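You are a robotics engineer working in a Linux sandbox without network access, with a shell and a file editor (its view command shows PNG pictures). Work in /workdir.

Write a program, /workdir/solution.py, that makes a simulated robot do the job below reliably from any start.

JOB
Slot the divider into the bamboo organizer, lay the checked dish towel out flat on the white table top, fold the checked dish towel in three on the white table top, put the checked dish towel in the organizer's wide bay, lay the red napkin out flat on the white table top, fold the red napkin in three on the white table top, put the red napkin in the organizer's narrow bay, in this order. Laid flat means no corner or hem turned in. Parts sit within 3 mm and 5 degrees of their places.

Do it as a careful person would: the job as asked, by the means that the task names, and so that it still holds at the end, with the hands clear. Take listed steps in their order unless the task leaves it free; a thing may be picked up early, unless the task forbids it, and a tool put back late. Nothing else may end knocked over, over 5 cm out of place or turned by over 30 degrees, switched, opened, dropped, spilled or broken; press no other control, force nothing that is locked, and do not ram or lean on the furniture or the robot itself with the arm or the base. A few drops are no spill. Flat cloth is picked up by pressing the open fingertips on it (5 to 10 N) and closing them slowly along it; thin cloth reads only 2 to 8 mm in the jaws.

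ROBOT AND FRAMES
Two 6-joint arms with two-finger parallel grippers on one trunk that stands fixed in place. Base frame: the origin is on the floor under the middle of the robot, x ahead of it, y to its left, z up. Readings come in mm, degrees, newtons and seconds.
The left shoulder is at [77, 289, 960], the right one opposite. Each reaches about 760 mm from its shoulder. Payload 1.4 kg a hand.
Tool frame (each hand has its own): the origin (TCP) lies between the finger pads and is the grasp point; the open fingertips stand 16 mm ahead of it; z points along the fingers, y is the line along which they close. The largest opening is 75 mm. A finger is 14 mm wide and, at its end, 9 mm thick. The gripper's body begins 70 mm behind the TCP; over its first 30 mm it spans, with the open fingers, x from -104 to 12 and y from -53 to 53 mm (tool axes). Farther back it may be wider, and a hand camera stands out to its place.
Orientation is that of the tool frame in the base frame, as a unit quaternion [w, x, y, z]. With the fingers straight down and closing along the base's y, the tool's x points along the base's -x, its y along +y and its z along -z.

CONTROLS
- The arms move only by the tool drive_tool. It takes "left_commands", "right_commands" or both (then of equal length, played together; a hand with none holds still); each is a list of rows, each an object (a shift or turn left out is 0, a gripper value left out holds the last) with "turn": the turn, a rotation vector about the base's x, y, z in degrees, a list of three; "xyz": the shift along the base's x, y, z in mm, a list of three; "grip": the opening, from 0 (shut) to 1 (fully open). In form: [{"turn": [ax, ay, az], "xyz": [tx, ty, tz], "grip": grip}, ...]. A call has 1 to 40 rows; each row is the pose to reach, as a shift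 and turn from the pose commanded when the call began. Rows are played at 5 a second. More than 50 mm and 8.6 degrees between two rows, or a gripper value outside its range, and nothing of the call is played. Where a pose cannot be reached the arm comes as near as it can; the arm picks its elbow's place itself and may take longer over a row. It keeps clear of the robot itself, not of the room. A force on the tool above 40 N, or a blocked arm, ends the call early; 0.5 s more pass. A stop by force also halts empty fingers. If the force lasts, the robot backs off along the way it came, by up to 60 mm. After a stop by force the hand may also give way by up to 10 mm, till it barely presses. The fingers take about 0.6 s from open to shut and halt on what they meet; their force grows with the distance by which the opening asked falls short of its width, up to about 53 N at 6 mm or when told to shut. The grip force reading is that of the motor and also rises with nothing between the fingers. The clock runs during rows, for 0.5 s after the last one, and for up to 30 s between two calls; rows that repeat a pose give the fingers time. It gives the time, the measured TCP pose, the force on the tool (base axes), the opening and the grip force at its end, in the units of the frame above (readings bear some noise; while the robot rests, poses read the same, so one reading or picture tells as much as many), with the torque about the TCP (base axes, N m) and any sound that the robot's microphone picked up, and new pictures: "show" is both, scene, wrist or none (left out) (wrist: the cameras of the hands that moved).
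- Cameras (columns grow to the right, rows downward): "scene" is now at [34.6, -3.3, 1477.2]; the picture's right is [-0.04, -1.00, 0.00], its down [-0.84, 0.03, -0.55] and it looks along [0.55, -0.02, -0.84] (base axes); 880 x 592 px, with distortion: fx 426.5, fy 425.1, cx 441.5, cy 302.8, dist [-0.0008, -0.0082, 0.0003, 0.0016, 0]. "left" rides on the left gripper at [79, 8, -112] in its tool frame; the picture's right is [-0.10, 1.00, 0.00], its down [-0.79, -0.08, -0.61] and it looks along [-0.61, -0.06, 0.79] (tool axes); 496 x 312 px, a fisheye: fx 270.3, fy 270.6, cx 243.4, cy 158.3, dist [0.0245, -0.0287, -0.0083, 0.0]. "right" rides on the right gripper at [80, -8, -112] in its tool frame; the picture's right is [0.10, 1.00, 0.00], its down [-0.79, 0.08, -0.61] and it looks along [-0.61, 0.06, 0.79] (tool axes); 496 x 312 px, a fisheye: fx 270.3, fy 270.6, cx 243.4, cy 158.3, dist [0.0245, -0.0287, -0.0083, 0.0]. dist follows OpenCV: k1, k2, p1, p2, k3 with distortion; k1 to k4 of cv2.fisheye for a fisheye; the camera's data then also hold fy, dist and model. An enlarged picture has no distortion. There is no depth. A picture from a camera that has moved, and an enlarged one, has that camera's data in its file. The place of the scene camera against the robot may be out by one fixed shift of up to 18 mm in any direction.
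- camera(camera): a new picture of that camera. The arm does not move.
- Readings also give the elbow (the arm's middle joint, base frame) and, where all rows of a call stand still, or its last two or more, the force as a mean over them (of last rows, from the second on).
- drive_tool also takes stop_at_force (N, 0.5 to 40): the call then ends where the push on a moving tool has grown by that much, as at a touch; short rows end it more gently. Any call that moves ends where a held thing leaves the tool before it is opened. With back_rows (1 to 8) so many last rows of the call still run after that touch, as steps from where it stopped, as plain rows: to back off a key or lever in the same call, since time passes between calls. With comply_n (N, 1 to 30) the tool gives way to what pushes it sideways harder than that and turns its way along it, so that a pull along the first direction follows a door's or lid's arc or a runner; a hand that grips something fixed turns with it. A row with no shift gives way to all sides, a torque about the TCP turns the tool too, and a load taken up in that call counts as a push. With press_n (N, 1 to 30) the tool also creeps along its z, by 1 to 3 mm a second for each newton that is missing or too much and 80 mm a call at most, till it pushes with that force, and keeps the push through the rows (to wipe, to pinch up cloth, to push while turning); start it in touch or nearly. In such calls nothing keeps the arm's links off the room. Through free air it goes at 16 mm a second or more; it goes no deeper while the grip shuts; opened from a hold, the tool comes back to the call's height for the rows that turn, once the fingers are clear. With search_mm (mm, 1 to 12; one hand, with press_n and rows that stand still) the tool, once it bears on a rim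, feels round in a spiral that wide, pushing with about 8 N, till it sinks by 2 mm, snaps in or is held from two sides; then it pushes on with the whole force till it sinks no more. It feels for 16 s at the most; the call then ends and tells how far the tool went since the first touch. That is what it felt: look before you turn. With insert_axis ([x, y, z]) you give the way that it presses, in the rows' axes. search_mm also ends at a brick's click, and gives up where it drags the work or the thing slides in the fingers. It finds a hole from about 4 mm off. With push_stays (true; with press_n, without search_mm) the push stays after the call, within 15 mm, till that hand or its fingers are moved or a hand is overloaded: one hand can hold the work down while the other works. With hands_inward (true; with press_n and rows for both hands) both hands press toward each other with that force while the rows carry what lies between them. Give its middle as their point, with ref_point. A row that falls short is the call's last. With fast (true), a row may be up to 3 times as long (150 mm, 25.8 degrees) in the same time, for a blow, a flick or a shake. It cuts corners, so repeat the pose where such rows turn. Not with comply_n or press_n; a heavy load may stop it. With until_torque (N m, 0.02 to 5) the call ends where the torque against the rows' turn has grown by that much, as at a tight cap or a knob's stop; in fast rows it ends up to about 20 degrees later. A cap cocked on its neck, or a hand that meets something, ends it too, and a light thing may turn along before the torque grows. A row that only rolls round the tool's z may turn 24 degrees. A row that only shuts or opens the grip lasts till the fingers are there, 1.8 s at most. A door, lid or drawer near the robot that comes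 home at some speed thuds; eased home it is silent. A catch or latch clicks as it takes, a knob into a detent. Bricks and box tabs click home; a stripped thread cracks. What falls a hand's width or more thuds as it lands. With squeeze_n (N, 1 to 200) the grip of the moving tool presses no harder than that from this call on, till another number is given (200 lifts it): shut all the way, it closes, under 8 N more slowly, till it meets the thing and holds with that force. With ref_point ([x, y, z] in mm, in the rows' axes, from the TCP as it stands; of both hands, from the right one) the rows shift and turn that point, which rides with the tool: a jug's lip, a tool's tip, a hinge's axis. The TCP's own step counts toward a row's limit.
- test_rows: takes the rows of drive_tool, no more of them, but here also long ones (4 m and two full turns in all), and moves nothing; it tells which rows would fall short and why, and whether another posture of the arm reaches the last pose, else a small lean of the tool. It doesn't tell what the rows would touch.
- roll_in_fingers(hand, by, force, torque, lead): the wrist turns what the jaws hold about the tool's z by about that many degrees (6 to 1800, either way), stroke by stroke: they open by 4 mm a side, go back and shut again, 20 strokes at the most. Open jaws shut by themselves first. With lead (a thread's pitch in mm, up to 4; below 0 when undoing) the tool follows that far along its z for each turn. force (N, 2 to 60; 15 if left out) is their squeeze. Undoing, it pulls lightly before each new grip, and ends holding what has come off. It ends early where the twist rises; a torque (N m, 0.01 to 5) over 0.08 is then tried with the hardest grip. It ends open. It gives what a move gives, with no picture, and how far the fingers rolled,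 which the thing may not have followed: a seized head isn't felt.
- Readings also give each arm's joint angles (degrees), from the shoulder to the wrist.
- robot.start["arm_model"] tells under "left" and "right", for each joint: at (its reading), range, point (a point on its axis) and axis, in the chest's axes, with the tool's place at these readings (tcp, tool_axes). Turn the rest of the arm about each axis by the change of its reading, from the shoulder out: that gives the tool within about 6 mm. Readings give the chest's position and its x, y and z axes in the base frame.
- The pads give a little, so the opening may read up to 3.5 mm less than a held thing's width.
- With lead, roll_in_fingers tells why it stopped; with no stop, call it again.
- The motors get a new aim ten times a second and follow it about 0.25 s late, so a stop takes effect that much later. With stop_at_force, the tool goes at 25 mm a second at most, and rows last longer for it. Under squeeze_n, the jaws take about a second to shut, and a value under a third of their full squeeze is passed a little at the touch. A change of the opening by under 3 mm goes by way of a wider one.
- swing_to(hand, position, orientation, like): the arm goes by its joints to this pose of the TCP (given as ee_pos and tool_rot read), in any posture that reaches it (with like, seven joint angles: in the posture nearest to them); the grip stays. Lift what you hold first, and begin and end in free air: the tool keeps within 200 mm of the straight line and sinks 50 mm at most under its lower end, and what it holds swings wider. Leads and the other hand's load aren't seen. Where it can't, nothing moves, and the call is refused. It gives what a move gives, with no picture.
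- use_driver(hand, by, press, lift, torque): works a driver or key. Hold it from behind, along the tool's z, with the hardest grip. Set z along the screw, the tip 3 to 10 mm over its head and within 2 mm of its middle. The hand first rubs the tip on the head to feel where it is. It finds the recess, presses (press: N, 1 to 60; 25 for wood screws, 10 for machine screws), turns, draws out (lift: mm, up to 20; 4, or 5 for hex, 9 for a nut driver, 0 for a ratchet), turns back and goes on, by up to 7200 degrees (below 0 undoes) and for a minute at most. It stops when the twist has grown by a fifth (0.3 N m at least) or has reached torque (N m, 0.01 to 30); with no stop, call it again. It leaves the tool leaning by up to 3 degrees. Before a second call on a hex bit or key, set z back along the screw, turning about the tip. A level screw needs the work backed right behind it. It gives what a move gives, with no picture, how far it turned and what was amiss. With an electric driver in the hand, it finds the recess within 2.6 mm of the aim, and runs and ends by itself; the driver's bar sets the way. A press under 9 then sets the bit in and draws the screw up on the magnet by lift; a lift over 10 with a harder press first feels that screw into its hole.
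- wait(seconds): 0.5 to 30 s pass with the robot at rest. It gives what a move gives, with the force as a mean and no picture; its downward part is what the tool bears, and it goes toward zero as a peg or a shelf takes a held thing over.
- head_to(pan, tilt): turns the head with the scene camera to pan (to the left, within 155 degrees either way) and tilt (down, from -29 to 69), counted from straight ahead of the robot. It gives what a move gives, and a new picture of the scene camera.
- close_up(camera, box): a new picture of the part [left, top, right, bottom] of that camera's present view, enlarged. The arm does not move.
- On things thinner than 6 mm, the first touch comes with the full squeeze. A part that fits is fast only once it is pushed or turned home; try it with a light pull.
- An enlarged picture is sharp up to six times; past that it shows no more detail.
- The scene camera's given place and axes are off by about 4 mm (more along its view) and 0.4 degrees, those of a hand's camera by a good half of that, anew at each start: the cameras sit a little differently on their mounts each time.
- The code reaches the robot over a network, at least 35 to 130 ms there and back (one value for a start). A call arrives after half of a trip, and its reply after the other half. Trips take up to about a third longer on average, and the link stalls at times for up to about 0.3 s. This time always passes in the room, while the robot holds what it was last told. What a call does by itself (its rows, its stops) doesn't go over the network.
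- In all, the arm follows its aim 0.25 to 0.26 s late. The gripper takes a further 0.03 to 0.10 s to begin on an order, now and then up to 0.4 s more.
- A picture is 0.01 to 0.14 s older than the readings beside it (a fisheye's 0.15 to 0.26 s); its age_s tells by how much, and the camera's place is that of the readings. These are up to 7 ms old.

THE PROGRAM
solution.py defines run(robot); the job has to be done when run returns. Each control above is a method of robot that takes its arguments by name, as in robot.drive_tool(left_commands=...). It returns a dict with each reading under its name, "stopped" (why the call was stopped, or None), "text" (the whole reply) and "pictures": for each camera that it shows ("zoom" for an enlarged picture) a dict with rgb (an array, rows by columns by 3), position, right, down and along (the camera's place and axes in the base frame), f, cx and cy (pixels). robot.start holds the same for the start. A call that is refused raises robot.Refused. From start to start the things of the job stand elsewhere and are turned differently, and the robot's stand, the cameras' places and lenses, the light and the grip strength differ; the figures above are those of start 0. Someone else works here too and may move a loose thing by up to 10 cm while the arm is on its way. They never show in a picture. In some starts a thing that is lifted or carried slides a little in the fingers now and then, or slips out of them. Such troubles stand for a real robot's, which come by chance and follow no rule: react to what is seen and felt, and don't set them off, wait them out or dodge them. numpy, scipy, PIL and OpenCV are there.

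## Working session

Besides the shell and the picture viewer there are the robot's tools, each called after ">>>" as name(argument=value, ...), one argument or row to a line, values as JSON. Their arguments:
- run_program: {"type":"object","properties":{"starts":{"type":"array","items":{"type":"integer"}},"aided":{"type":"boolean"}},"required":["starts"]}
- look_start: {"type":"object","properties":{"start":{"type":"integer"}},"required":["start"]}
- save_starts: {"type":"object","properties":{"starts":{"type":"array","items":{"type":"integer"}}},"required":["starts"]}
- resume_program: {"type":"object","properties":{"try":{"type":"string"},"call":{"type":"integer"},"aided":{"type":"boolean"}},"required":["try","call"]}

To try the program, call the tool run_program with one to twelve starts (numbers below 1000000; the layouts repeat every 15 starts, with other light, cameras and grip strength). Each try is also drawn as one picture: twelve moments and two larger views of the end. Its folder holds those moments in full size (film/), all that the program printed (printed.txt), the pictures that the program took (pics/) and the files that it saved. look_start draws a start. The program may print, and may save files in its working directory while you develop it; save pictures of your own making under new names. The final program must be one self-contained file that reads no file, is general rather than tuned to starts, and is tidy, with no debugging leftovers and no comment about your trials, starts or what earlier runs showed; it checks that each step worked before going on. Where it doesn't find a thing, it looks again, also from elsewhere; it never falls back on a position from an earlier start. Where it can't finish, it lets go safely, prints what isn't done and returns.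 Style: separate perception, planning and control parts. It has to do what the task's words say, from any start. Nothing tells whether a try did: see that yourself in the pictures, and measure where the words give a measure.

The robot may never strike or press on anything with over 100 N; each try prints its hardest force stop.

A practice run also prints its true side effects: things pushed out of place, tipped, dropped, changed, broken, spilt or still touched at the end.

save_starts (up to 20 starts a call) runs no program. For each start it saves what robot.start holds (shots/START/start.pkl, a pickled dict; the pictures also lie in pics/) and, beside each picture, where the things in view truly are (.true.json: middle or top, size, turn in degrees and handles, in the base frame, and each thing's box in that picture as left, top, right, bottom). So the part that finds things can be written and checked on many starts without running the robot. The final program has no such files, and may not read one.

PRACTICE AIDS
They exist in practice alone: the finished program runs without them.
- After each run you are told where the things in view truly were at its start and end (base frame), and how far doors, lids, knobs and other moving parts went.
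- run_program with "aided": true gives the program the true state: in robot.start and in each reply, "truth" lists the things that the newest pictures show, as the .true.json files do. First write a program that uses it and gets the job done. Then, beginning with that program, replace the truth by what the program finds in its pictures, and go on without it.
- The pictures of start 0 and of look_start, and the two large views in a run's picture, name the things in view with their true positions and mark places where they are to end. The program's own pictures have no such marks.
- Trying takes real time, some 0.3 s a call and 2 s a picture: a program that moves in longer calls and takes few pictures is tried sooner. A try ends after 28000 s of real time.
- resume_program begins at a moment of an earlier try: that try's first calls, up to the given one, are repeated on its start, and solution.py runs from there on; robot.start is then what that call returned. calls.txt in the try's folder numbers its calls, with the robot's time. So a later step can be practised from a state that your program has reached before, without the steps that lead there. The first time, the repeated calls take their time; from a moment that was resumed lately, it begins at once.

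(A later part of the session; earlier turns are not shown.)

```bash
cd /workdir && cat src/a_base.py src/b_see.py
```

```text
"""Slot the divider into the organizer, then flatten, fold in three and stow the towel and the napkin.

Parts: geometry, the arm model, perception, planning, control, and the job that ties them together.
Lengths are in mm, angles in degrees, forces in newtons, all in the base frame.
"""
import re
from collections import Counter
from dataclasses import dataclass, replace
from itertools import combinations, permutations, product, takewhile

import cv2
import numpy as np
from scipy import ndimage, optimize
from scipy.spatial.transform import Rotation

SIDE = {"left": 1.0, "right": -1.0}
OTHER = {"left": "right", "right": "left"}
UP = np.array([0.0, 0.0, 1.0])


class Setback(Exception):
    """A step did not work; the caller may look again and retry."""


# ---------------------------------------------------------------------------------------------
# Geometry
# ---------------------------------------------------------------------------------------------

def norm(v):
    return np.linalg.norm(v, axis=-1)


def unit(v):
    v = np.asarray(v, float)
    return v / np.maximum(norm(v), 1e-9)[..., None]


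def heading(angle):
    """The level unit vector (x, y) with this bearing."""
    return np.array([np.cos(np.radians(angle)), np.sin(np.radians(angle))])


def bearing(v):
    return np.degrees(np.arctan2(v[1], v[0]))


def wrap(angle, period=360.0):
    return (angle + period / 2) % period - period / 2


def leftward(v):
    return np.array([-v[1], v[0]])


def at_height(xy, z):
    return np.array([xy[0], xy[1], z], float)


def turn(axis, angle):
    return Rotation.from_rotvec(unit(axis) * angle, degrees=True).as_matrix()


def turn_between(start, end):
    """The rotation vector that takes one orientation to another."""
    return Rotation.from_matrix(end @ start.T).as_rotvec(degrees=True)


# ---------------------------------------------------------------------------------------------
# Arm model
# ---------------------------------------------------------------------------------------------

FINGER_REACH = 16.0
FULL_OPENING = 75.0
FOOT = {hand: np.array([60.0, 300.0 * side, 960.0]) for hand, side in SIDE.items()}
SHOULDER_OFFSET, UPPER_ARM, FOREARM, FOREARM_KINK, WRIST_LINK = 20.0, 264.0, 252.3, 13.8, 74.1
STAND_FRONT, STAND_TOP = 172.0, 850.0
WRIST_TO_TCP = np.array([44.0, 0.0, 166.3])
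JOINT_LOW = np.array([-148.0, -88.0, 28.0, -88.0, 2.0, -118.0])
JOINT_HIGH = np.array([173.0, 118.0, 175.0, 84.0, 178.0, 118.0])
# Balls (x, y, z, radius in the tool frame) that cover the fingers, the gripper and its camera.
HAND_BALLS = np.array([
    [0, 0, 0, 18], [-8, 0, -32, 32], [-20, 25, -78, 36], [-20, -25, -78, 36], [-72, 22, -85, 36],
    [-72, -22, -85, 36], [-44, 0, -128, 38], [35, 0, -105, 18], [82, 0, -114, 22]], float)
# A finger's outline: height over the tip, reach toward the tool's -x, thickness.
FINGER_OUTLINE = np.array([[0, 7, 4], [10, 15, 6], [20, 23, 8], [30, 32, 12], [40, 41, 16], [48, 49, 20],
                           [55, 60, 23], [62, 77, 26], [68, 100, 28]], float)


@dataclass
class Pose:
    """A hand's fingertip point and tool orientation."""
    tip: np.ndarray
    rot: np.ndarray

    @property
    def tcp(self):
        return self.tip - FINGER_REACH * self.rot[:, 2]

    def shifted(self, shift):
        return Pose(self.tip + shift, self.rot)

    def turned(self, axis, angle):
        return Pose(self.tip, turn(axis, angle) @ self.rot)

    def toward(self, other, share):
        part = Rotation.from_rotvec(turn_between(self.rot, other.rot) * share, degrees=True)
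        return Pose(self.tip + (other.tip - self.tip) * share, part.as_matrix() @ self.rot)


def pointing(yaw=0.0, pitch=0.0, roll=0.0):
    """Fingers down, facing `yaw`; `pitch` swings them that way and `roll` to its left."""
    facing = Rotation.from_euler("ZXY", [yaw, roll, -pitch], degrees=True)
    return facing.as_matrix() @ np.diag([-1.0, 1.0, -1.0])


def azimuth(hand, point):
    return bearing(np.asarray(point)[:2] - FOOT[hand][:2])


def posture(hand, pose):
    """Joint angles and link points for a pose, or None where the arm is too short."""
    wrist = pose.tcp - pose.rot @ WRIST_TO_TCP
    swing = azimuth(hand, wrist)
    out, across = at_height(heading(swing), 0), at_height(heading(swing + 90), 0)
    fingers = pose.rot[:, 2]
    dip = np.arctan2(fingers @ out, fingers[2]) % (2 * np.pi)
    along = np.sin(dip) * out + np.cos(dip) * UP
    front = np.sin(dip) * UP - np.cos(dip) * out
    shoulder, knuckle = FOOT[hand] + SHOULDER_OFFSET * out, wrist - WRIST_LINK * along
    span = knuckle - shoulder
    cosine = (span @ span - UPPER_ARM ** 2 - FOREARM ** 2) / (2 * UPPER_ARM * FOREARM)
    if abs(cosine) > 1:
        return None
    bend = np.arccos(cosine)
    lift = np.arctan2(span @ out, span[2]) - np.arctan2(FOREARM * np.sin(bend), UPPER_ARM + FOREARM * cosine)
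    elbow = shoulder + UPPER_ARM * (np.sin(lift) * out + np.cos(lift) * UP)
    angles = np.degrees([0, lift, bend, dip - lift - bend, np.arccos(np.clip(fingers @ across, -1, 1)),
                         np.arctan2(pose.rot[:, 1] @ front, -pose.rot[:, 0] @ front)])
    angles += [-SIDE[hand] * swing, 0, FOREARM_KINK, -FOREARM_KINK, 0, 0]
    over = np.cos(lift + bend) * -out + np.sin(lift + bend) * UP
    return angles, (shoulder, elbow, elbow + 55 * over, knuckle, wrist, front)


def joint_room(hand, pose):
    """Degrees left to the nearest joint limit; negative where the pose is out of reach."""
    found = posture(hand, pose)
    return -99.0 if found is None else min((found[0] - JOINT_LOW).min(), (JOINT_HIGH - found[0]).min())


def stand_room(pose):
    """How far the hand's camera keeps from the crossbar of the robot's stand."""
    x, _, z = pose.tcp + pose.rot @ HAND_BALLS[-1, :3]
    return max(x - STAND_FRONT, z - STAND_TOP) - HAND_BALLS[-1, 3]


def within_reach(hand, pose, room=3.0):
    """The pose with the fingers leant just as far as the stand and the arm's length need."""
    for _ in range(30):
        if stand_room(pose) > 3:
            break
        pose = pose.turned([0, 1, 0], 1.0)
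    axis = at_height(heading(azimuth(hand, pose.tip) - 90), 0)
    for lean in np.arange(0.0, 80.0, 1.5):
        leant = pose.turned(axis, lean)
        if joint_room(hand, leant) >= room:
            return leant
    return pose


def hand_balls(pose):
    return np.c_[pose.tcp + HAND_BALLS[:, :3] @ pose.rot.T, HAND_BALLS[:, 3]]


def hand_points(pose, opening):
    """Points on the outline of the fingers and on the camera's underside."""
    points = [[x, way * (opening / 2 + thickness), -height] for height, reach, thickness in FINGER_OUTLINE
              for x in (7, -reach / 2, -reach) for way in (-1, 1)]
    points += [[x, y, z] for x, z in ((82, -122), (99, -139)) for y in (-22, 22)]
    return pose.tip + np.array(points) @ pose.rot.T


def arm_balls(hand, pose):
    """Balls (x, y, z, radius) that cover the whole arm."""
    found = posture(hand, pose)
    if found is None:
        return hand_balls(pose)
    shoulder, elbow, crest, knuckle, wrist, front = found[1]
    links = [(shoulder, elbow, 46, 6), (crest, knuckle, 46, 6), (wrist, wrist + 72 * front, 36, 3)]
    balls = [np.c_[np.linspace(a, b, count), np.full(count, radius)] for a, b, radius, count in links]
    return np.vstack(balls + [hand_balls(pose)])


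def gap_between(first, second):
    """The least distance between two sets of balls."""
    return (norm(first[:, None, :3] - second[None, :, :3]) - first[:, None, 3] - second[None, :, 3]).min()


def arm_gap(poses):
    return gap_between(*(arm_balls(hand, poses[hand]) for hand in SIDE))


class ArmErrors:
    """How a hand's true pose, in the frame that the scene camera measures in, differs from its reading.

    The model is an offset for each joint, a shift of the whole arm and a shift of the hand.
    """
    SPREAD = np.array([1.0, 1.0, 1.0, 3.0, 2.5, 4.0, 10.0, 10.0, 10.0, 2.0, 2.0, 2.0])

    def __init__(self, hand):
        self.hand = hand
        self.values = np.zeros(len(self.SPREAD))
        self.trim = np.zeros(3)
        self.camera = np.zeros(3)

    def effects(self, pose):
        """The shift and turn of the fingertips for a unit of each model value."""
        shoulder, elbow, _, knuckle, wrist, front = posture(self.hand, within_reach(self.hand, pose, -20))[1]
        across = at_height(heading(azimuth(self.hand, wrist) + 90), 0)
        joints = [(FOOT[self.hand], UP), (shoulder, across), (elbow, across), (knuckle, across),
                  (wrist, front), (wrist, pose.rot[:, 2])]
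        turning = [np.r_[np.radians(np.cross(axis, pose.tip - point)), axis] for point, axis in joints]
        return np.c_[np.transpose(turning), np.eye(6, 3), np.eye(6, 3) @ pose.rot]

    def correct(self, pose, sign=1.0):
        """The true pose for a reading; with sign -1, the reading for a true pose."""
        error = self.effects(pose) @ self.values + np.r_[self.trim, 0, 0, 0]
        return displaced(pose, sign * error)


def displaced(pose, error):
    return Pose(pose.tip + error[:3], Rotation.from_rotvec(error[3:], degrees=True).as_matrix() @ pose.rot)


# ---------------------------------------------------------------------------------------------
# The things of the job
# ---------------------------------------------------------------------------------------------

ORGANIZER_SIZE = np.array([314.0, 298.0, 45.0])
ORGANIZER_WALL, ORGANIZER_FLOOR, SLOT_OFFSET = 7.0, 5.0, 23.0
RIM = ORGANIZER_SIZE[2] - ORGANIZER_FLOOR
DIVIDER_SIZE = np.array([298.0, 8.0, 52.0])
REST_SIZE = np.array([140.0, 44.0, 22.0])
REST_FLOOR = 6.0
TABLE_HEIGHT, TABLE_FACE = 740.0, 18.5


@dataclass(frozen=True)
class Cloth:
    name: str
    length: float
    width: float
    checked: bool
    wide_bay: bool


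TOWEL = Cloth("checked dish towel", 382.0, 262.0, True, True)
NAPKIN = Cloth("red napkin", 243.0, 243.0, False, False)


@dataclass
class Box:
    centre: np.ndarray
    rot: np.ndarray
    size: np.ndarray

    SIGNS = np.array([[i, j, k] for i in (-1, 1) for j in (-1, 1) for k in (-1, 1)])
    EDGES = np.array([(a, b) for a, b in combinations(range(8), 2) if a ^ b in (1, 2, 4)])

    @classmethod
    def standing(cls, xy, foot, yaw, size):
        return cls(at_height(xy, foot + size[2] / 2), turn(UP, yaw), size)

    @property
    def yaw(self):
        return bearing(self.rot[:, 0])

    @property
    def foot(self):
        return self.centre[2] - self.size[2] / 2

    def point(self, local):
        return self.centre + np.asarray(local, float) @ self.rot.T

    def moved(self, shift, pitch=0.0, yaw=0.0):
        """The box shifted along its own axes and turned about them."""
        return Box(self.point(shift), self.rot @ turn([0, 1, 0], pitch) @ turn(UP, yaw), self.size)

    def offset(self, other):
        """Where another box's middle lies along this box's axes."""
        return (other.centre - self.centre) @ self.rot

    def corners(self):
        return self.point(self.SIGNS * self.size / 2)

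    def distance(self, points):
        return norm(np.maximum(np.abs((points - self.centre) @ self.rot) - self.size / 2, 0))

    def outside(self, origin, rays):
        """The angle (radians) by which each ray from the origin passes outside the box's silhouette."""
        corners = unit(self.corners() - origin)
        planes = unit(np.cross(corners[self.EDGES[:, 0]], corners[self.EDGES[:, 1]]))
        sides = planes @ corners.T
        planes = np.vstack([planes[sides.max(1) < 1e-7], -planes[sides.min(1) > -1e-7]])
        return (rays @ planes.T).max(1)


# ---------------------------------------------------------------------------------------------
# Perception
# ---------------------------------------------------------------------------------------------

class Picture:
    """A camera's picture with its optics, and its colours measured against the white table."""

    def __init__(self, data):
        self.origin = np.array(data["position"], float)
        self.axes = np.array([data["right"], data["down"], data["along"]], float)
        self.focal = data["f"]
        self.matrix = np.array([[data["f"], 0, data["cx"]], [0, data.get("fy", data["f"]), data["cy"]], [0, 0, 1.0]])
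        self.distortion = np.array(data.get("dist", np.zeros(5)), float)
        self.lens = cv2.fisheye if data.get("model") == "fisheye" else cv2
        self.rgb = cv2.GaussianBlur(np.asarray(data["rgb"], np.float32), (0, 0), 0.8)
        logs = np.log(self.rgb + 4)
        blue = logs[..., 2][self.rgb.max(2) < 250]
        low, high = np.percentile(blue, [85, 97])
        logs -= np.median(logs[(logs[..., 2] >= low) & (logs[..., 2] <= high)], axis=0)
        self.warm, self.red, self.light = logs[..., 0] - logs[..., 2], logs[..., 0] - logs[..., 1], logs.mean(2)

    def remount(self, read, true, slip):
        """Put a hand's camera where it is with the hand at `true` rather than at `read`, and slipped on its mount."""
        change = true.rot @ read.rot.T
        self.origin = true.tip + change @ (self.origin - read.tip) + true.rot @ slip
        self.axes = self.axes @ change.T
        return self

    def project(self, points):
        local = ((np.reshape(points, (-1, 3)) - self.origin) @ self.axes.T)
        local[:, 2] = np.maximum(local[:, 2], 1e-3)
        pixels = self.lens.projectPoints(local[:, None], np.zeros(3), np.zeros(3), self.matrix, self.distortion)[0]
        return pixels.reshape(np.shape(points)[:-1] + (2,))

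    def rays(self, pixels):
        flat = self.lens.undistortPoints(np.array(pixels, float).reshape(-1, 1, 2), self.matrix, self.distortion)[:, 0]
        return unit(np.c_[flat, np.ones(len(flat))] @ self.axes)

    @staticmethod
    def sample(layer, pixels):
        return ndimage.map_coordinates(layer, [pixels[..., 1], pixels[..., 0]], order=1, cval=np.nan)

    def wood(self):
        return (self.warm > 0.45) & (self.red < 0.62 * self.warm) & (self.light > -1.9)


class TopView:
    """A picture redrawn as seen from above on a level plane: rows run along x, columns along y."""

    def __init__(self, picture, low, high, level, step=1.0):
        self.low, self.step = np.floor(np.asarray(low, float)[:2]), step
        xs, ys = (np.arange(self.low[i], high[i], step) for i in (0, 1))
        self.points = np.dstack(np.meshgrid(xs, ys, indexing="ij") + (np.full((len(xs), len(ys)), level),))
        pixels = picture.project(self.points)
        layers = [picture.sample(layer, pixels) for layer in (picture.warm, picture.red, picture.light)]
        self.seen = np.isfinite(layers[0])
        self.warm, self.red, self.light = (np.nan_to_num(layer).astype(np.float32) for layer in layers)
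        self.wood = (self.warm > 0.45) & (self.red < 0.62 * self.warm) & (self.light > -1.9)

    def disc(self, radius):
        size = 2 * int(round(radius / self.step)) + 1
        return cv2.getStructuringElement(cv2.MORPH_ELLIPSE, (size, size))

    def morph(self, mask, operation, radius):
        pad = int(radius / self.step) + 2
        done = cv2.morphologyEx(np.pad(mask, pad).astype(np.uint8), operation, self.disc(radius))
< truncated lines 373-448 >
...(picture.light, 1.2, order=order) for order in ((1, 0), (0, 1)))
    edges = cv2.Canny(*((1000 * slope).astype(np.int16) for slope in (right, down)), 7, 12, L2gradient=True)
    rows, columns = np.nonzero((edges > 0) & ndimage.binary_erosion(picture.wood(), iterations=3))
    cells, lighter = np.c_[columns, rows][::3], unit(np.c_[right[rows, columns], down[rows, columns]])[::3]
    if not len(cells):
        return np.zeros((0, 3))
    rays = picture.rays(cells)
    inward = box.outside(picture.origin, rays) - box.outside(picture.origin, picture.rays(cells + lighter))
    return rays[inward * picture.focal > 0.75]


def fit_boxes(picture, boxes_for, guess, spread, gate, against_wood=False):
    """Fit boxes to the wood's outline; gives the values and the length of outline (mm) that agrees.

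    Only edges within `gate` mm of the first guess's silhouette count.
    """
    rays = wood_edge_rays(picture)
    if against_wood:
        rays = np.vstack([rays, shade_edge_rays(picture, boxes_for(guess)[0])])
    distance = norm(boxes_for(guess)[0].centre - picture.origin)

    def misses(values):
        return distance * np.min([box.outside(picture.origin, rays) for box in boxes_for(values)], axis=0)

    rays = rays[np.abs(misses(guess)) < gate]
    if len(rays) < 20:
        return np.asarray(guess, float), 0.0
    values = robust_fit(misses, guess, np.asarray(spread, float), (gate / 3, 2.0, 0.7))
    return values, np.sum(np.abs(misses(values)) < 1.5) * 3 * distance / picture.focal


def front_edge(view):
    """The x of the table's front edge, which the camera sees with the board's face below it."""
    profile = np.median(view.light[:, np.abs(view.points[0, :, 1]) < 300], axis=1)
    last_dark = np.nonzero(profile[:int(200 / view.step)] < -0.45)[0]
    if not len(last_dark):
        raise Setback("the table's front edge is not in view")
    return view.points[last_dark[-1], 0, 0] + TABLE_FACE


def slot_side(picture, organizer):
    """1 or -1: to which side of the organizer's middle the slot's ribs stand on its far wall."""
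    def ribbing(side):
        across, height = np.meshgrid(side * SLOT_OFFSET + np.arange(-16.0, 16.0), np.arange(-8.0, 16.0, 2))
        wall = np.full(across.shape, ORGANIZER_SIZE[0] / 2 - ORGANIZER_WALL - 5)
        light = picture.sample(picture.light, picture.project(organizer.point(np.dstack([wall, across, height]))))
        return np.nanmean(np.abs(np.diff(np.nanmean(light, axis=0))))
    return max((1, -1), key=ribbing)


def divider_in_rest(values, level):
    """The divider and its rest for their place, their yaw and how far the rest is off the divider's middle."""
    x, y, yaw, slid = values
    return [Box.standing([x, y], level + REST_FLOOR, yaw, DIVIDER_SIZE),
            Box.standing([x, y] + heading(yaw) * slid, level, yaw, REST_SIZE)]


def fit_divider(picture, guess, gate):
    """The upright divider near a guess, also against wood; gives its box and the length of outline that agrees."""
    def boxes_for(values):
        return [guess.moved(values[:3], *values[3:])]

    values, agreeing = fit_boxes(picture, boxes_for, np.zeros(5), [8, 1.0, 0.2, 0.1, 0.4], gate, against_wood=True)
    return boxes_for(values)[0], agreeing


def camera_slip(picture, pose):
    """How far (tool axes) a hand's camera sits from its given place, judged by where it sees the shut fingertips."""
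    steps = np.arange(-12.0, 12.01, 0.25)

    def brightening(start, way):
        points = pose.tip + (np.array(start, float) + steps[:, None] * way) @ pose.rot.T
        return np.gradient(ndimage.gaussian_filter1d(picture.sample(picture.light, picture.project(points)), 2))

    slopes = [brightening([7, 0, back], [0, 1, 0]) for back in (-6, -9, -12)]
    aside = np.median([steps[np.argmin(slope)] + steps[np.argmax(slope)] for slope in slopes]) / 2
    slip = -np.array([0, aside, steps[np.argmax(brightening([7, aside, 0], UP))]])
    sight = unit((pose.tip - picture.origin) @ pose.rot)
    return slip - (slip @ sight) * sight


def fit_arm_errors(errors, views, touches, organizer):
    """Set an arm's error model from (read pose, picture) views of the organizer and read poses on the table."""
    sights = []
    for pose, picture in views:
        rays = wood_edge_rays(picture)
        near = np.abs(organizer.outside(picture.origin, rays)) < 0.2
        sights.append((pose, errors.effects(pose), (picture.origin - pose.tip) @ pose.rot, rays[near] @ pose.rot))

    def misses(values):
        angles = []
        for pose, effects, origin, rays in sights:
            true = displaced(pose, effects @ values)
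            angles.append(organizer.outside(true.tip + true.rot @ origin, rays @ true.rot.T))
        return np.degrees(np.concatenate(angles))

    def agreement(values, scale):
        return np.sum(np.exp(-(misses(values) / scale) ** 2))

    heights = [(pose.tip[2] - organizer.foot, errors.effects(pose)[2]) for pose in touches]
    twists = [np.r_[0, 0, 0, wrist, np.zeros(6)] for wrist in product(np.arange(-7.5, 8.0, 2.5), repeat=3)]
    starts = [errors.values] + ([] if touches else sorted(twists, key=lambda values: -agreement(values, 1.5))[:4])
    fits = [robust_fit(misses, np.zeros(len(errors.SPREAD)), errors.SPREAD, (1.5, 0.6, 0.3),
                       lambda trial: [3 * (height + effect @ trial) for height, effect in heights], start)
            for start in starts]
    values = max(fits, key=lambda fit: agreement(fit, 0.4))
    if agreement(values, 0.4) < 250:
        raise Setback(f"the {errors.hand} hand's camera does not see enough of the organizer")
    errors.values = values


@dataclass
class Corner:
    point: np.ndarray
    outward: np.ndarray
    flaw: float


def resampled(line):
    """A closed outline, lightly smoothed, with a point every mm."""
    line = ndimage.gaussian_filter1d(line.astype(float), 1.0, axis=0, mode="wrap")
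    run = np.r_[0, np.cumsum(norm(np.roll(line, -1, 0) - line))]
    marks = np.arange(0, run[-1], 1.0)
    return np.c_[tuple(np.interp(marks, run, np.r_[line[:, i], line[0, i]]) for i in (0, 1))]


def find_corners(line, reach=30):
    """Places where two straight stretches of the outline meet at about a right angle."""
    before, after = unit(np.roll(line, 20, 0) - line), unit(np.roll(line, -20, 0) - line)
    convex = after[:, 0] * before[:, 1] - after[:, 1] * before[:, 0] > 0
    bend = np.where(convex, 180 - np.degrees(np.arccos(np.clip(np.sum(before * after, 1), -1, 1))), 0)
    corners = []
    for i in np.nonzero((bend > 45) & (bend == ndimage.maximum_filter1d(bend, 31, mode="wrap")))[0]:
        middles, edges, wobble = [], [], 0.0
        for way in (-1, 1):
            stretch = line[(i + way * np.arange(5, reach)) % len(line)]
            middles.append(stretch.mean(0))
            along = np.linalg.svd(stretch - middles[-1], full_matrices=False)[2][0]
            edges.append(along * np.sign(along @ (stretch[-1] - stretch[0])))
            wobble += np.std((stretch - middles[-1]) @ leftward(along))
        angle = np.degrees(np.arccos(np.clip(edges[0] @ edges[1], -1, 1)))
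        if not 40 < angle < 135:
            continue
        point = middles[0] + edges[0] * np.linalg.solve(np.c_[edges[0], -edges[1]], middles[1] - middles[0])[0]
        blunt = norm(line - point).min()
        flaw = abs(angle - 90) / 12 + wobble / 1.2 + max(blunt - 2, 0) / 2.5
        corners.append(Corner(point if blunt < 5 else line[i], -unit(edges[0] + edges[1]), flaw))
    return corners


@dataclass
class Sheet:
    """A rectangle on the table: `depth` long away from the robot (`ahead`), `span` long to the left (`across`)."""
    centre: np.ndarray
    yaw: float
    depth: float
    span: float

    SIGNS = ((-1, -1), (1, -1), (1, 1), (-1, 1))

    @classmethod
    def along(cls, line):
        """The rectangle that an outline follows for the most part."""
        centre, _, yaw = least_rectangle(line)
        yaw = wrap(yaw, 90)
        for _ in range(3):
            axes = np.array([heading(yaw), heading(yaw + 90)])
            local = (line - centre) @ axes.T
            half = np.percentile(np.abs(local), 90, axis=0)
            offsets, slopes, weights = np.zeros((2, 2)), [], []
            for axis, (end, sign) in product((0, 1), enumerate((-1, 1))):
                side = local[(sign * local[:, axis] > 0) & (np.abs(local[:, 1 - axis]) < 0.75 * half[1 - axis])]
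                slope, offsets[axis, end] = np.polyfit(side[:, 1 - axis], side[:, axis], 1) if len(side) > 9 else (0, 0)
                slopes.append(slope if axis else -slope)
                weights.append(half[1 - axis] ** 2)
            centre = centre + offsets.mean(1) @ axes
            yaw += np.degrees(np.average(slopes, weights=weights))
        return cls(centre, yaw, *(offsets[:, 1] - offsets[:, 0]))

    @property
    def ahead(self):
        return heading(self.yaw)

    @property
    def across(self):
        return heading(self.yaw + 90)

    def point(self, ahead, across):
        return self.centre + ahead * self.ahead + across * self.across

    def corners(self):
        return np.array([self.point(ahead * self.depth / 2, across * self.span / 2) for ahead, across in self.SIGNS])

    def beyond(self, points):
        """How far each point lies outside the rectangle; negative inside."""
        local = (points - self.centre) @ np.c_[self.ahead, self.across]
        return (np.abs(local) - [self.depth / 2, self.span / 2]).max(-1)


def signed_depth(line, point):
    """How far inside a closed line a point lies; negative outside."""
    return cv2.pointPolygonTest(np.asarray(line, np.float32), tuple(map(float, point[:2])), True)


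class Sighting:
    """A cloth as the scene camera sees it."""

    def __init__(self, cloth, view, line):
        self.cloth, self.view = cloth, view
        self.line = resampled(line)
        self.cover = area(self.line) / (cloth.length * cloth.width)
        self.middle = self.line.mean(0)
        self.sheet = Sheet.along(self.line)
        self.corners = find_corners(self.line)

    def depth(self, point):
        return signed_depth(self.line, point)

    def inset(self, point, inward, depth):
        """The place on the line through `point` that lies this deep inside the outline."""
        places = point + np.arange(-25.0, 45.0)[:, None] * inward
        return next((place for place in places if self.depth(place) >= depth), point + depth * inward)

    def corner_toward(self, way):
        """The corner that best stands for the cloth's own corner in this direction; else the outline's tip there."""
        tip = self.line[np.argmax(self.line @ way)]
        choice = [corner for corner in self.corners if corner.outward @ way > 0.35] + [Corner(tip, way, 5.0)]
        return max(choice, key=lambda corner: corner.point @ way + 40 * corner.outward @ way - 25 * corner.flaw)

    def own_corners(self):
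        """The cloth's four corners, in the sheet's order; None where one is missing or blunt."""
        sharp = [corner.point for corner in self.corners if corner.flaw < 3.5]
        found = [min(sharp, key=lambda point: norm(point - place), default=np.zeros(2)) for place in self.sheet.corners()]
        return np.array(found) if norm(found - self.sheet.corners()).max() < 25 else None

    def slack(self):
        """By how many mm the cloth falls short of lying flat: a hump, a pleat or a turned hem shortens it."""
        corners = self.own_corners()
        if corners is None:
            return np.inf
        sizes = np.array([self.cloth.width, self.cloth.length])
        short = np.r_[np.tile(sizes, 2) - norm(np.roll(corners, -1, 0) - corners), sizes - [self.sheet.depth, self.sheet.span]]
        return max(short.max(), max(abs(signed_depth(corners, point)) for point in self.line[::3]) - 2)

    def missing(self, ahead, across):
        """How much cloth (mm) seems to be missing at the hem on this side."""
        sheet, lacks = self.sheet, []
        outward, full = ahead * sheet.ahead + across * sheet.across, self.cloth.width if ahead else self.cloth.length
        for signs, corner in zip(Sheet.SIGNS, sheet.corners()):
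            if np.dot(signs, (ahead, across)) > 0:
                side = outward - signs[0] * sheet.ahead - signs[1] * sheet.across
                run = (corner - self.line[np.abs((self.line - corner) @ side - 20) < 6]) @ outward
                lacks.append(full - np.ptp(run) + run.min() - self.depth(corner) / 2 if len(run) else 0.0)
        return max(lacks)

    def fold_error(self):
        """By how many mm the outline differs from that of the cloth folded in three."""
        strip = Sheet(self.sheet.centre, self.sheet.yaw, self.cloth.width + 4, self.cloth.length / 3 + 2)
        return max(abs(self.sheet.span - strip.span), abs(self.sheet.depth - strip.depth), strip.beyond(self.line).max())


def hidden_by_fingers(points, origin, pose, opening):
    """Which points the hand's own fingers hide from its camera."""
    eye, local = (origin - pose.tip) @ pose.rot, (points - pose.tip) @ pose.rot
    share = (eye[0] - 4) / np.maximum(eye[0] - local[..., 0], 1e-3)
    crossing = eye + (local - eye) * share[..., None]
    height, aside = -crossing[..., 2], np.abs(crossing[..., 1])
    return (height > 55) | ((height > -4) & (aside < opening / 2 + 9 + 0.6 * height))


def match_views(sighting, picture, pose, opening, level, reach=18):
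    """By how much the hand's camera sees the cloth round the fingertips shifted, and how well it matches."""
    spot, half = pose.tip[:2], 60 if sighting.cloth.checked else 100
    close = TopView(picture, np.floor(spot) - half, np.floor(spot) + half + 0.5, level)
    foreign = close.morph(close.wood | ((close.light < -1.1) & (close.dye(sighting.cloth) < 0.3)), cv2.MORPH_DILATE, 3)
    usable = close.seen & ~foreign & ~hidden_by_fingers(close.points, picture.origin, pose, opening)
    weight = (usable * np.exp(-norm(close.points[..., :2] - spot) ** 2 / (half ** 2 / 2))).astype(np.float32)
    weight /= max(weight.sum(), 1e-6)
    patch = cv2.GaussianBlur(close.dye(sighting.cloth), (0, 0), 1.5)
    patch -= np.sum(weight * patch)
    first = np.round(close.low - sighting.view.low).astype(int) - reach
    size = 2 * (half + reach) + 1
    known = cv2.warpAffine(cv2.GaussianBlur(sighting.view.dye(sighting.cloth), (0, 0), 1.5),
                           np.array([[1.0, 0, -first[1]], [0, 1.0, -first[0]]]), (size, size))
    mean, square, joint = (cv2.matchTemplate(a, b, cv2.TM_CCORR)
                             for a, b in ((known, weight), (known ** 2, weight), (known, weight * patch)))
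    likeness = joint / np.sqrt((square - mean ** 2 + 1e-3) * (np.sum(weight * patch ** 2) + 1e-3))
    shifts = reach - np.dstack(np.mgrid[:2 * reach + 1, :2 * reach + 1])
    best = np.unravel_index(np.argmax(likeness - 0.06 * (norm(shifts) / reach) ** 2), likeness.shape)
    return shifts[best].astype(float), float(likeness[best])
```

```bash
cd /workdir && sed -n 135,222p src/b_see.py; cat src/c_plan.py
```

```text
    def disc(self, radius):
        size = 2 * int(round(radius / self.step)) + 1
        return cv2.getStructuringElement(cv2.MORPH_ELLIPSE, (size, size))

    def morph(self, mask, operation, radius):
        pad = int(radius / self.step) + 2
        done = cv2.morphologyEx(np.pad(mask, pad).astype(np.uint8), operation, self.disc(radius))
        return done[pad:-pad, pad:-pad] > 0

    def outlines(self, mask, least_area):
        """Counter-clockwise outlines of the mask's patches, the largest first."""
        found = cv2.findContours(mask.astype(np.uint8), cv2.RETR_EXTERNAL, cv2.CHAIN_APPROX_NONE)[0]
        lines = [self.low + self.step * contour[:, 0, ::-1] for contour in found]
        lines = [line if area(line) > 0 else line[::-1] for line in lines if abs(area(line)) >= least_area]
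        return sorted(lines, key=area, reverse=True)

    def dye(self, cloth):
        """From 0 to 1, how strongly each cell shows the cloth's colour."""
        return np.clip(-self.warm / 0.6 if cloth.checked else (self.red - 0.55 * np.clip(self.warm, 0, 0.9)) / 0.5, 0, 1)

    def cloth_mask(self, cloth):
        dye = self.dye(cloth)
        if not cloth.checked:
            return self.morph(self.morph(dye > 0.5, cv2.MORPH_CLOSE, 4 + self.step), cv2.MORPH_OPEN, 1)
        blue = self.morph((dye > 0.75) & (self.light < -0.5), cv2.MORPH_OPEN, 1)
        hem_line = cv2.morphologyEx(self.light + self.warm, cv2.MORPH_BLACKHAT, self.disc(2)) > 0.2
        hem_line &= ~self.morph(self.morph(self.warm > 0.35, cv2.MORPH_OPEN, 2), cv2.MORPH_DILATE, 9)
        tinged = (hem_line | ((dye > 0.22) & (self.light < -0.2))) & self.morph(blue, cv2.MORPH_DILATE, 23)
        return self.morph(self.morph(tinged, cv2.MORPH_CLOSE, 13), cv2.MORPH_OPEN, 1)


def area(line):
    return 0.5 * np.sum(line[:, 0] * np.roll(line[:, 1], -1) - line[:, 1] * np.roll(line[:, 0], -1))


def least_rectangle(points):
    """Centre, side lengths (the longer first) and bearing of the longer side."""
    centre, sides, angle = cv2.minAreaRect(np.asarray(points, np.float32))
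    return np.array(centre), np.sort(sides)[::-1], wrap(angle + (0 if sides[0] >= sides[1] else 90), 180)


def robust_fit(misses, guess, spread, scales, firm=lambda values: [], start=None):
    """The values near `guess` that make most of `misses(values)` and all of `firm(values)` small."""
    guess = np.asarray(guess, float)
    values = guess if start is None else start
    for scale in scales:
        def cost(trial):
            miss = misses(trial) / scale
            return np.r_[0.5 * np.sign(miss) * np.sqrt(np.log1p(miss ** 2)), (trial - guess) / spread, firm(trial)]
        values = optimize.least_squares(cost, values, x_scale=spread, xtol=1e-4, ftol=1e-4, max_nfev=30).x
    return values


def wood_patches(view, eye, least_radius, apart_from=None):
    """Centre, sides and bearing of each wooden patch that lies wholly in the view, the largest first."""
    wood = ndimage.binary_fill_holes(view.wood)
    if apart_from:
        wood &= apart_from.outside(eye, unit(view.points.reshape(-1, 3) - eye)).reshape(wood.shape) > 0.006
    lines = view.outlines(view.morph(wood, cv2.MORPH_OPEN, least_radius), 3000)
    patches = [least_rectangle(line) for line in lines if line[:, 1].max() < view.points[0, -1, 1] - view.step]
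    return [(centre - 0.03 * (centre - eye[:2]), sides, yaw) for centre, sides, yaw in patches]


def wood_edge_rays(picture):
    """Rays through the edges where wood stands against the white table."""
    wood = picture.wood()
    found = cv2.findContours(wood.astype(np.uint8), cv2.RETR_LIST, cv2.CHAIN_APPROX_NONE)[0]
    cells = np.vstack([np.zeros((1, 2), int)] + [contour[::3, 0] for contour in found if len(contour) > 30])
    slope = np.gradient(cv2.GaussianBlur(wood.astype(np.float32), (0, 0), 2.5))
    outward = -unit(np.c_[slope[1][cells[:, 1], cells[:, 0]], slope[0][cells[:, 1], cells[:, 0]]])
    steps = np.linspace(-4, 4, 17)
    across = cells[:, None] + outward[:, None] * steps[:, None]
    blue, warm, light = (picture.sample(layer, across) for layer in (picture.rgb[..., 2], picture.warm, picture.light))
    clear = np.isfinite(blue).all(1) & (np.abs(warm[:, -1]) < 0.3) & (light[:, -1] > -1.0) & (blue[:, -1] > 1.5 * blue[:, 0])
    clear[0] = False
    rise = np.clip(np.diff(blue[clear]), 0, None) ** 3
    offset = rise @ (steps[1:] + steps[:-1]) / 2 / rise.sum(1)
    return picture.rays(cells[clear] + outward[clear] * offset[:, None]) if clear.any() else np.zeros((0, 3))


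def shade_edge_rays(picture, box):
    """Rays through the edges within wood that run like the box's silhouette, with the lighter side inward."""
    down, right = (ndimage.gaussian_filter(picture.light, 1.2, order=order) for order in ((1, 0), (0, 1)))
    edges = cv2.Canny(*((1000 * slope).astype(np.int16) for slope in (right, down)), 7, 12, L2gradient=True)
    rows, columns = np.nonzero((edges > 0) & ndimage.binary_erosion(picture.wood(), iterations=3))
    cells, lighter = np.c_[columns, rows][::3], unit(np.c_[right[rows, columns], down[rows, columns]])[::3]
    if not len(cells):
        return np.zeros((0, 3))


# ---------------------------------------------------------------------------------------------
# Planning
# ---------------------------------------------------------------------------------------------

JOINT_MARGIN = 10.0
SLIDE_INSET, STRETCH, HEEL = 15.5, 4.5, 5.0
PLEAT_WIDTH, PLEAT_INSET = 56.0, 13.0
SCOOP_WIDTH, SCOOP_INSET = 70.0, 25.0


def leant_apart(ways, gap=22.0):
    """The waypoints with each hand leant to its own side just as far as the arms need to pass each other."""
    def leant(poses, lean):
        return {hand: pose.turned([1, 0, 0], -SIDE[hand] * lean) for hand, pose in poses.items()}

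    if len(ways) < 2:
        return ways
    steps = [dict(zip(ways, poses)) for poses in zip(*ways.values())]
    leans = [next((lean for lean in range(0, 24, 3) if arm_gap(
        {hand: within_reach(hand, pose) for hand, pose in leant(poses, lean).items()}) > gap), 24) for poses in steps]
    steps = [leant(poses, lean) for poses, lean in zip(steps, ndimage.maximum_filter1d(leans, 3))]
    return {hand: [poses[hand] for poses in steps] for hand in ways}


def exits(poses):
    """Ways up from these poses and out to the hands' own sides, the plainest first."""
    for rise, aside in product((80.0, 35.0), (0.0, 90.0)):
        ways = {}
        for hand, pose in poses.items():
            top = pose.shifted(UP * rise)
            out = at_height(heading(azimuth(hand, pose.tip) + 90 * SIDE[hand]), 0.3) * aside
            ways[hand] = [top, top.shifted(out)]
        yield leant_apart(ways)


def clearance(pose, opening, obstacles):
    return min([box.distance(hand_points(pose, opening)).min() for box in obstacles], default=99.0)


def home_sheet(cloth, organizer, rest, front):
    """Where a cloth is to lie flat: beside the organizer, between the table's front edge and the divider's rest."""
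    near = np.clip(rest.corners()[:, 0].min() - 18 - cloth.width, front + 8, front + 25)
    middle = organizer.corners()[:, 1].max() + 41 + TOWEL.length / 2 + (TOWEL.length - cloth.length) / 4
    return Sheet(np.array([near + cloth.width / 2, middle]), 0.0, cloth.width, cloth.length)


def slide_way(hand, places, level, obstacles):
    """The hand's poses with its fingertips at these places, for as far as it can follow them."""
    def fits(pose):
        return (joint_room(hand, pose) >= JOINT_MARGIN and pose.rot[2, 2] < -np.cos(np.radians(37))
                and clearance(pose, 0, obstacles) > 5)

    def pose_at(place, twist):
        pose = within_reach(hand, Pose(at_height(place, level), pointing(azimuth(hand, place) + twist, 12)), JOINT_MARGIN + 2)
        return pose.shifted(at_height(HEEL * unit(pose.rot[:2, 2]), 0))

    return max((list(takewhile(fits, (pose_at(place, twist) for place in places))) for twist in (0, 45, -45, 90, -90)), key=len)


def side_by_side(ways):
    """The ways brought to one length and leant apart; None where the arms cannot follow them together."""
    count = max(len(way) for way in ways.values())
    ways = leant_apart({hand: way + way[-1:] * (count - len(way)) for hand, way in ways.items()}, 30)
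    apart = len(ways) == 1 or all(arm_gap(dict(zip(ways, poses))) > 25 for poses in zip(*ways.values()))
    return ways if apart and all(joint_room(hand, pose) > JOINT_MARGIN / 2 for hand in ways for pose in ways[hand]) else None


def spans(corners):
    return norm(corners[:, None] - corners)


def disorder(corners, goal):
    """How far four corners are from lying spread out at those of the goal."""
    return np.clip(spans(goal) - spans(corners), 0, None).sum() / 2 + 0.4 * norm(corners - goal).sum()


def dragged(corners, shifts, goal):
    """Where the corners come to lie when some are shifted and draw the others after them."""
    corners, lengths = corners.copy(), spans(goal)
    for _ in range(8):
        for i, shift in shifts.items():
            corners[i] += shift / 8
        for i, j in permutations(range(4), 2):
            if i not in shifts and norm(corners[i] - corners[j]) > lengths[i, j]:
                corners[i] = corners[j] + unit(corners[i] - corners[j]) * lengths[i, j]
    return corners


def plan_slides(sighting, home, level, obstacles, front, tried):
    """The ways on which fingertips draw one or two corners home so as to spread the cloth most, or None.

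    `tried` counts how often each choice of corners has been used in vain.
    """
    outward = [unit(ahead * home.ahead + across * home.across) for ahead, across in Sheet.SIGNS]
    corners = [sighting.corner_toward(way) for way in outward]
    points, goal, ways = np.array([corner.point for corner in corners]), home.corners(), {}
    for hand, i in product(SIDE, range(4)):
        start = sighting.inset(corners[i].point, -corners[i].outward, SLIDE_INSET)
        end = goal[i] + np.sqrt(2) * (STRETCH - SLIDE_INSET) * outward[i]
        if start[0] > front + 8:
            ways[hand, i] = slide_way(hand, np.linspace(start, end, 11), level, obstacles)

    def worth(keys):
        shifts = {i: (goal[i] - points[i]) * (len(ways[hand, i]) - 1) / 10 for hand, i in keys}
        doubt = sum(max(corners[i].flaw - 1.2, 0) * min(norm(shift), 100) / 2 for i, shift in shifts.items())
        strain = np.mean([norm(ways[key][0].tip - FOOT[key[0]]) for key in keys]) / 150
        return (4 * len(keys) - disorder(dragged(points, shifts, goal), goal) - doubt - strain
                - 15 * tried[frozenset(shifts)])

    singles = [key for key in ways if ways[key]]
    pairs = [(a, b) for a, b in combinations(singles, 2) if a[0] != b[0] and norm(points[a[1]] - points[b[1]]) > 100]
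    for keys in sorted([(key,) for key in singles] + pairs, key=worth, reverse=True):
        chosen = side_by_side({key[0]: ways[key] for key in keys})
        if chosen:
            tried[frozenset(i for _, i in keys)] += 1
            return chosen
    return None


def plan_edge_hang(sighting, level, obstacles, front, depth):
    """Ways on which fingertips push the cloth's near part this far over the table's edge and draw it back, or None."""
    sheet, ways = sighting.sheet, {}
    for hand, side in SIDE.items():
        start = sighting.inset(sheet.point(depth - sheet.depth / 2, side * sheet.span / 2), -side * sheet.across, 20)
        start -= 15 * side * sheet.across
        out = np.linspace(start, [front + 18, start[1]], 6)
        way = slide_way(hand, out, level, obstacles)
        if len(way) < len(out):
            return None
        ways[hand] = way + way[-2::-1]
    return side_by_side(ways)


@dataclass
class Pinch:
    """Open fingertips come down about `spot` and close along `inward`; with `scoop`, the inner one stands still."""
    hand: str
    spot: np.ndarray
    inward: np.ndarray
    yaw: float
    pitch: float
    width: float = PLEAT_WIDTH
    scoop: bool = False
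    cost: float = 0.0

    def pose(self, height, roll=0.0):
        """The hand over the spot; a positive roll lowers the inner fingertip."""
        return Pose(at_height(self.spot, height), pointing(self.yaw, self.pitch, -roll * np.sign(
            heading(self.yaw + 90) @ self.inward)))


def pinch_options(hand, spot, facing, level, obstacles, slant=30.0, best_pitch=28.0, inward=None, **shape):
    """The ways in which a hand that faces about this bearing can pinch at a spot, the easiest first."""
    options = []
    for skew, pitch in product(np.arange(-slant, slant + 1, 15.0), np.arange(2.0, 38.5, 6.0)):
        closing = heading(facing + skew + 90)
        closing *= 1 if inward is None else np.sign(closing @ inward)
        pinch = Pinch(hand, np.asarray(spot, float), closing, facing + skew, pitch, **shape)
        pose = pinch.pose(level)
        if min(joint_room(hand, pose), joint_room(hand, pinch.pose(level + 25))) < JOINT_MARGIN or stand_room(pose) < 6:
            continue
        room = clearance(pose, pinch.width, obstacles)
        if room > 3:
            pinch.cost = (skew / 25) ** 2 + ((pitch - best_pitch) / 25) ** 2 + max(12 - room, 0) / 12
            options.append(pinch)
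    return sorted(options, key=lambda pinch: pinch.cost)


def best_pair(options, level):
    """One pinch for each hand, such that the arms keep well apart; gives the cost and the pinches."""
    balls = {hand: [arm_balls(hand, pinch.pose(level + 10)) for pinch in options[hand]] for hand in SIDE}
    best = np.inf, None
    for (left, left_balls), (right, right_balls) in product(*(zip(options[hand], balls[hand]) for hand in SIDE)):
        if left.cost + right.cost < best[0]:
            gap = gap_between(left_balls, right_balls)
            cost = left.cost + right.cost + (max(45 - gap, 0) / 18) ** 2
            if gap > 18 and cost < best[0]:
                best = cost, {"left": left, "right": right}
    return best


def plan_hem_pull(sighting, side, home, level, obstacles):
    """A pinch at the middle of the hem on this side, and the way on which it lifts that and draws it home; or None."""
    sheet = sighting.sheet
    outward = side[0] * sheet.ahead + side[1] * sheet.across
    spot = sighting.inset(sheet.point(side[0] * sheet.depth / 2, side[1] * sheet.span / 2), -outward, PLEAT_INSET + 3)
    place = home.point(side[0] * (home.depth / 2 - PLEAT_INSET), side[1] * (home.span / 2 - PLEAT_INSET))
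    for pinch in sorted((pinch for hand, way in product(SIDE, (0, 180)) for pinch in pinch_options(
            hand, spot, bearing(outward) + way, level, obstacles, 15, inward=leftward(outward))), key=lambda pinch: pinch.cost):
        way = [pinch.pose(level + up).shifted(at_height(share * (place - spot), 0)) for share, up in ((0.25, 80), (0.9, 45), (1, 8))]
        if joint_room(pinch.hand, way[-1]) > JOINT_MARGIN and clearance(way[-1], pinch.width, obstacles) > 3:
            return pinch, way
    return None


def plan_crease_hold(sighting, level, obstacles):
    """Pinches at both ends of the crease a third of the way in from the cloth's left hem, or None."""
    sheet = sighting.sheet
    spots = [sighting.inset(sheet.point(end * sheet.depth / 2, sheet.span / 6), -end * sheet.ahead, PLEAT_INSET) for end in (-1, 1)]
    pairs = [best_pair({hand: pinch_options(hand, spot, sheet.yaw, level, obstacles) for hand, spot in zip(SIDE, order)}, level)
             for order in permutations(spots)]
    return min(pairs, key=lambda pair: pair[0])[1]


def fold_arc(panel):
    """Places (to the left, up) through which the held crease goes over onto the right hem, laying three layers."""
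    free = panel - PLEAT_WIDTH / 2
    return [(-12.0, 30.0), (-0.68 * free, free + 3), (-free - 2, free + 13), (-1.5 * free, free + 2),
            (-1.9 * free, 0.2 * free + 24), (-2 * free - 2, 15.0)]


def carrying(pinches, way, places, level):
    """The hands' ways with the cloth taut between them, through places (along `way`, up) counted from the pinches."""
    middle = np.mean([pinch.spot for pinch in pinches.values()], axis=0)
    return leant_apart({hand: [pinch.pose(level + up).shifted(at_height(along * way + 2 * unit(pinch.spot - middle), 0))
                               for along, up in places] for hand, pinch in pinches.items()})


def plan_scoop(sighting, level, obstacles, front):
    """A pinch of the right hand that takes all layers at the folded strip's near end."""
    sheet = sighting.sheet
    spot = sighting.inset(sheet.point(-sheet.depth / 2, 0), sheet.ahead, 0) + SCOOP_INSET * sheet.ahead
    spot[0] = max(spot[0], front + 2 + SCOOP_WIDTH / 2)
    options = pinch_options("right", spot, sheet.yaw + 90, level, obstacles, 0, 18, sheet.ahead, width=SCOOP_WIDTH, scoop=True)
    return options[0] if options else None


def stowing_ways(start, sheet, bay, level):
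    """Lift the strip by its near end, turn it round in front of the bay, and draw it in over the near wall."""
    hanging = sheet.depth - 45

    def over_bay(ahead, height):
        return Pose(at_height(bay.point(ahead, 0), level + height), pointing(bay.yaw - 90))

    rising = [Pose(start.tip + at_height(ahead * sheet.ahead - aside * sheet.across, height), pointing(sheet.yaw + 90, 10))
              for ahead, aside, height in ((40, 0, 0.45 * hanging), (140, 30, hanging + 85))]
    front = over_bay(-bay.depth / 2 - 40, hanging + 85)
    turning = [rising[-1].toward(front, 0.5), front, over_bay(-bay.depth / 2 - 40, 0.6 * hanging + 45)]
    turning[0] = Pose(turning[0].tip + [25, 0, 0], pointing(bay.yaw))
    end = sheet.depth / 2 - 60
    return rising, turning, [over_bay(-85, 80), over_bay(end - 6, 22), over_bay(end, 14)]


@dataclass
class DividerGrasp:
    """The open hand at the divider's top edge, the shut hand, and the divider as it then stands."""
    open_pose: Pose
    shut_pose: Pose
    divider: Box


def plan_divider_grasp(divider):
    """Grip the top edge near its middle; where the arm must lean across the divider, this tips toward the hand."""
    along = divider.rot[:, 0] * np.sign(divider.rot[1, 0])
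    away, yaw = np.cross(along, UP), bearing(along)
    leans = [turn(-along, lean) for lean in range(0, 58, 2)]
    best = np.inf, None
    for pitch, offset in product((28.0, 20.0), (0.0, 12.0, 24.0)):
        rot, top = pointing(yaw, pitch), divider.point([0, 0, DIVIDER_SIZE[2] / 2]) - along * offset
        hinge = top - away * REST_SIZE[1] / 2 - UP * (DIVIDER_SIZE[2] + REST_FLOOR)
        opened = [Pose(top - lean @ (13 * UP + 10 * (lean @ away)[2] * away), lean @ rot) for lean in leans]
        shut = [Pose(hinge + lean @ (top - 23 * UP - hinge), lean @ rot) for lean in leans]
        first, second = (next((i for i, pose in enumerate(poses) if joint_room("right", pose) > 5), np.inf)
                         for poses in (opened, shut))
        if first + second + offset / 10 < best[0]:
            tipped = Box(hinge + leans[second] @ (divider.centre - hinge), leans[second] @ turn(UP, yaw), DIVIDER_SIZE)
            best = first + second + offset / 10, DividerGrasp(opened[first], shut[second], tipped)
    return best[1]


def leading_end(seat, gap, depth, tilt=3.0):
    """The tilted divider with its near, lower corner `gap` from the near wall and `depth` under the rim."""
    corner = DIVIDER_SIZE * [-0.5, 0, -0.5]
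    return seat.moved([gap + ORGANIZER_WALL - ORGANIZER_SIZE[0] / 2, 0, corner[2] + RIM - depth], pitch=-tilt).moved(-corner)


class Carried:
    """A box in a hand."""

    def __init__(self, pose, box):
        self.offset, self.rot, self.size = (box.centre - pose.tip) @ pose.rot, pose.rot.T @ box.rot, box.size

    def box(self, pose):
        return Box(pose.tip + pose.rot @ self.offset, pose.rot @ self.rot, self.size)

    def pose(self, box):
        rot = box.rot @ self.rot.T
        return Pose(box.centre - rot @ self.offset, rot)
```

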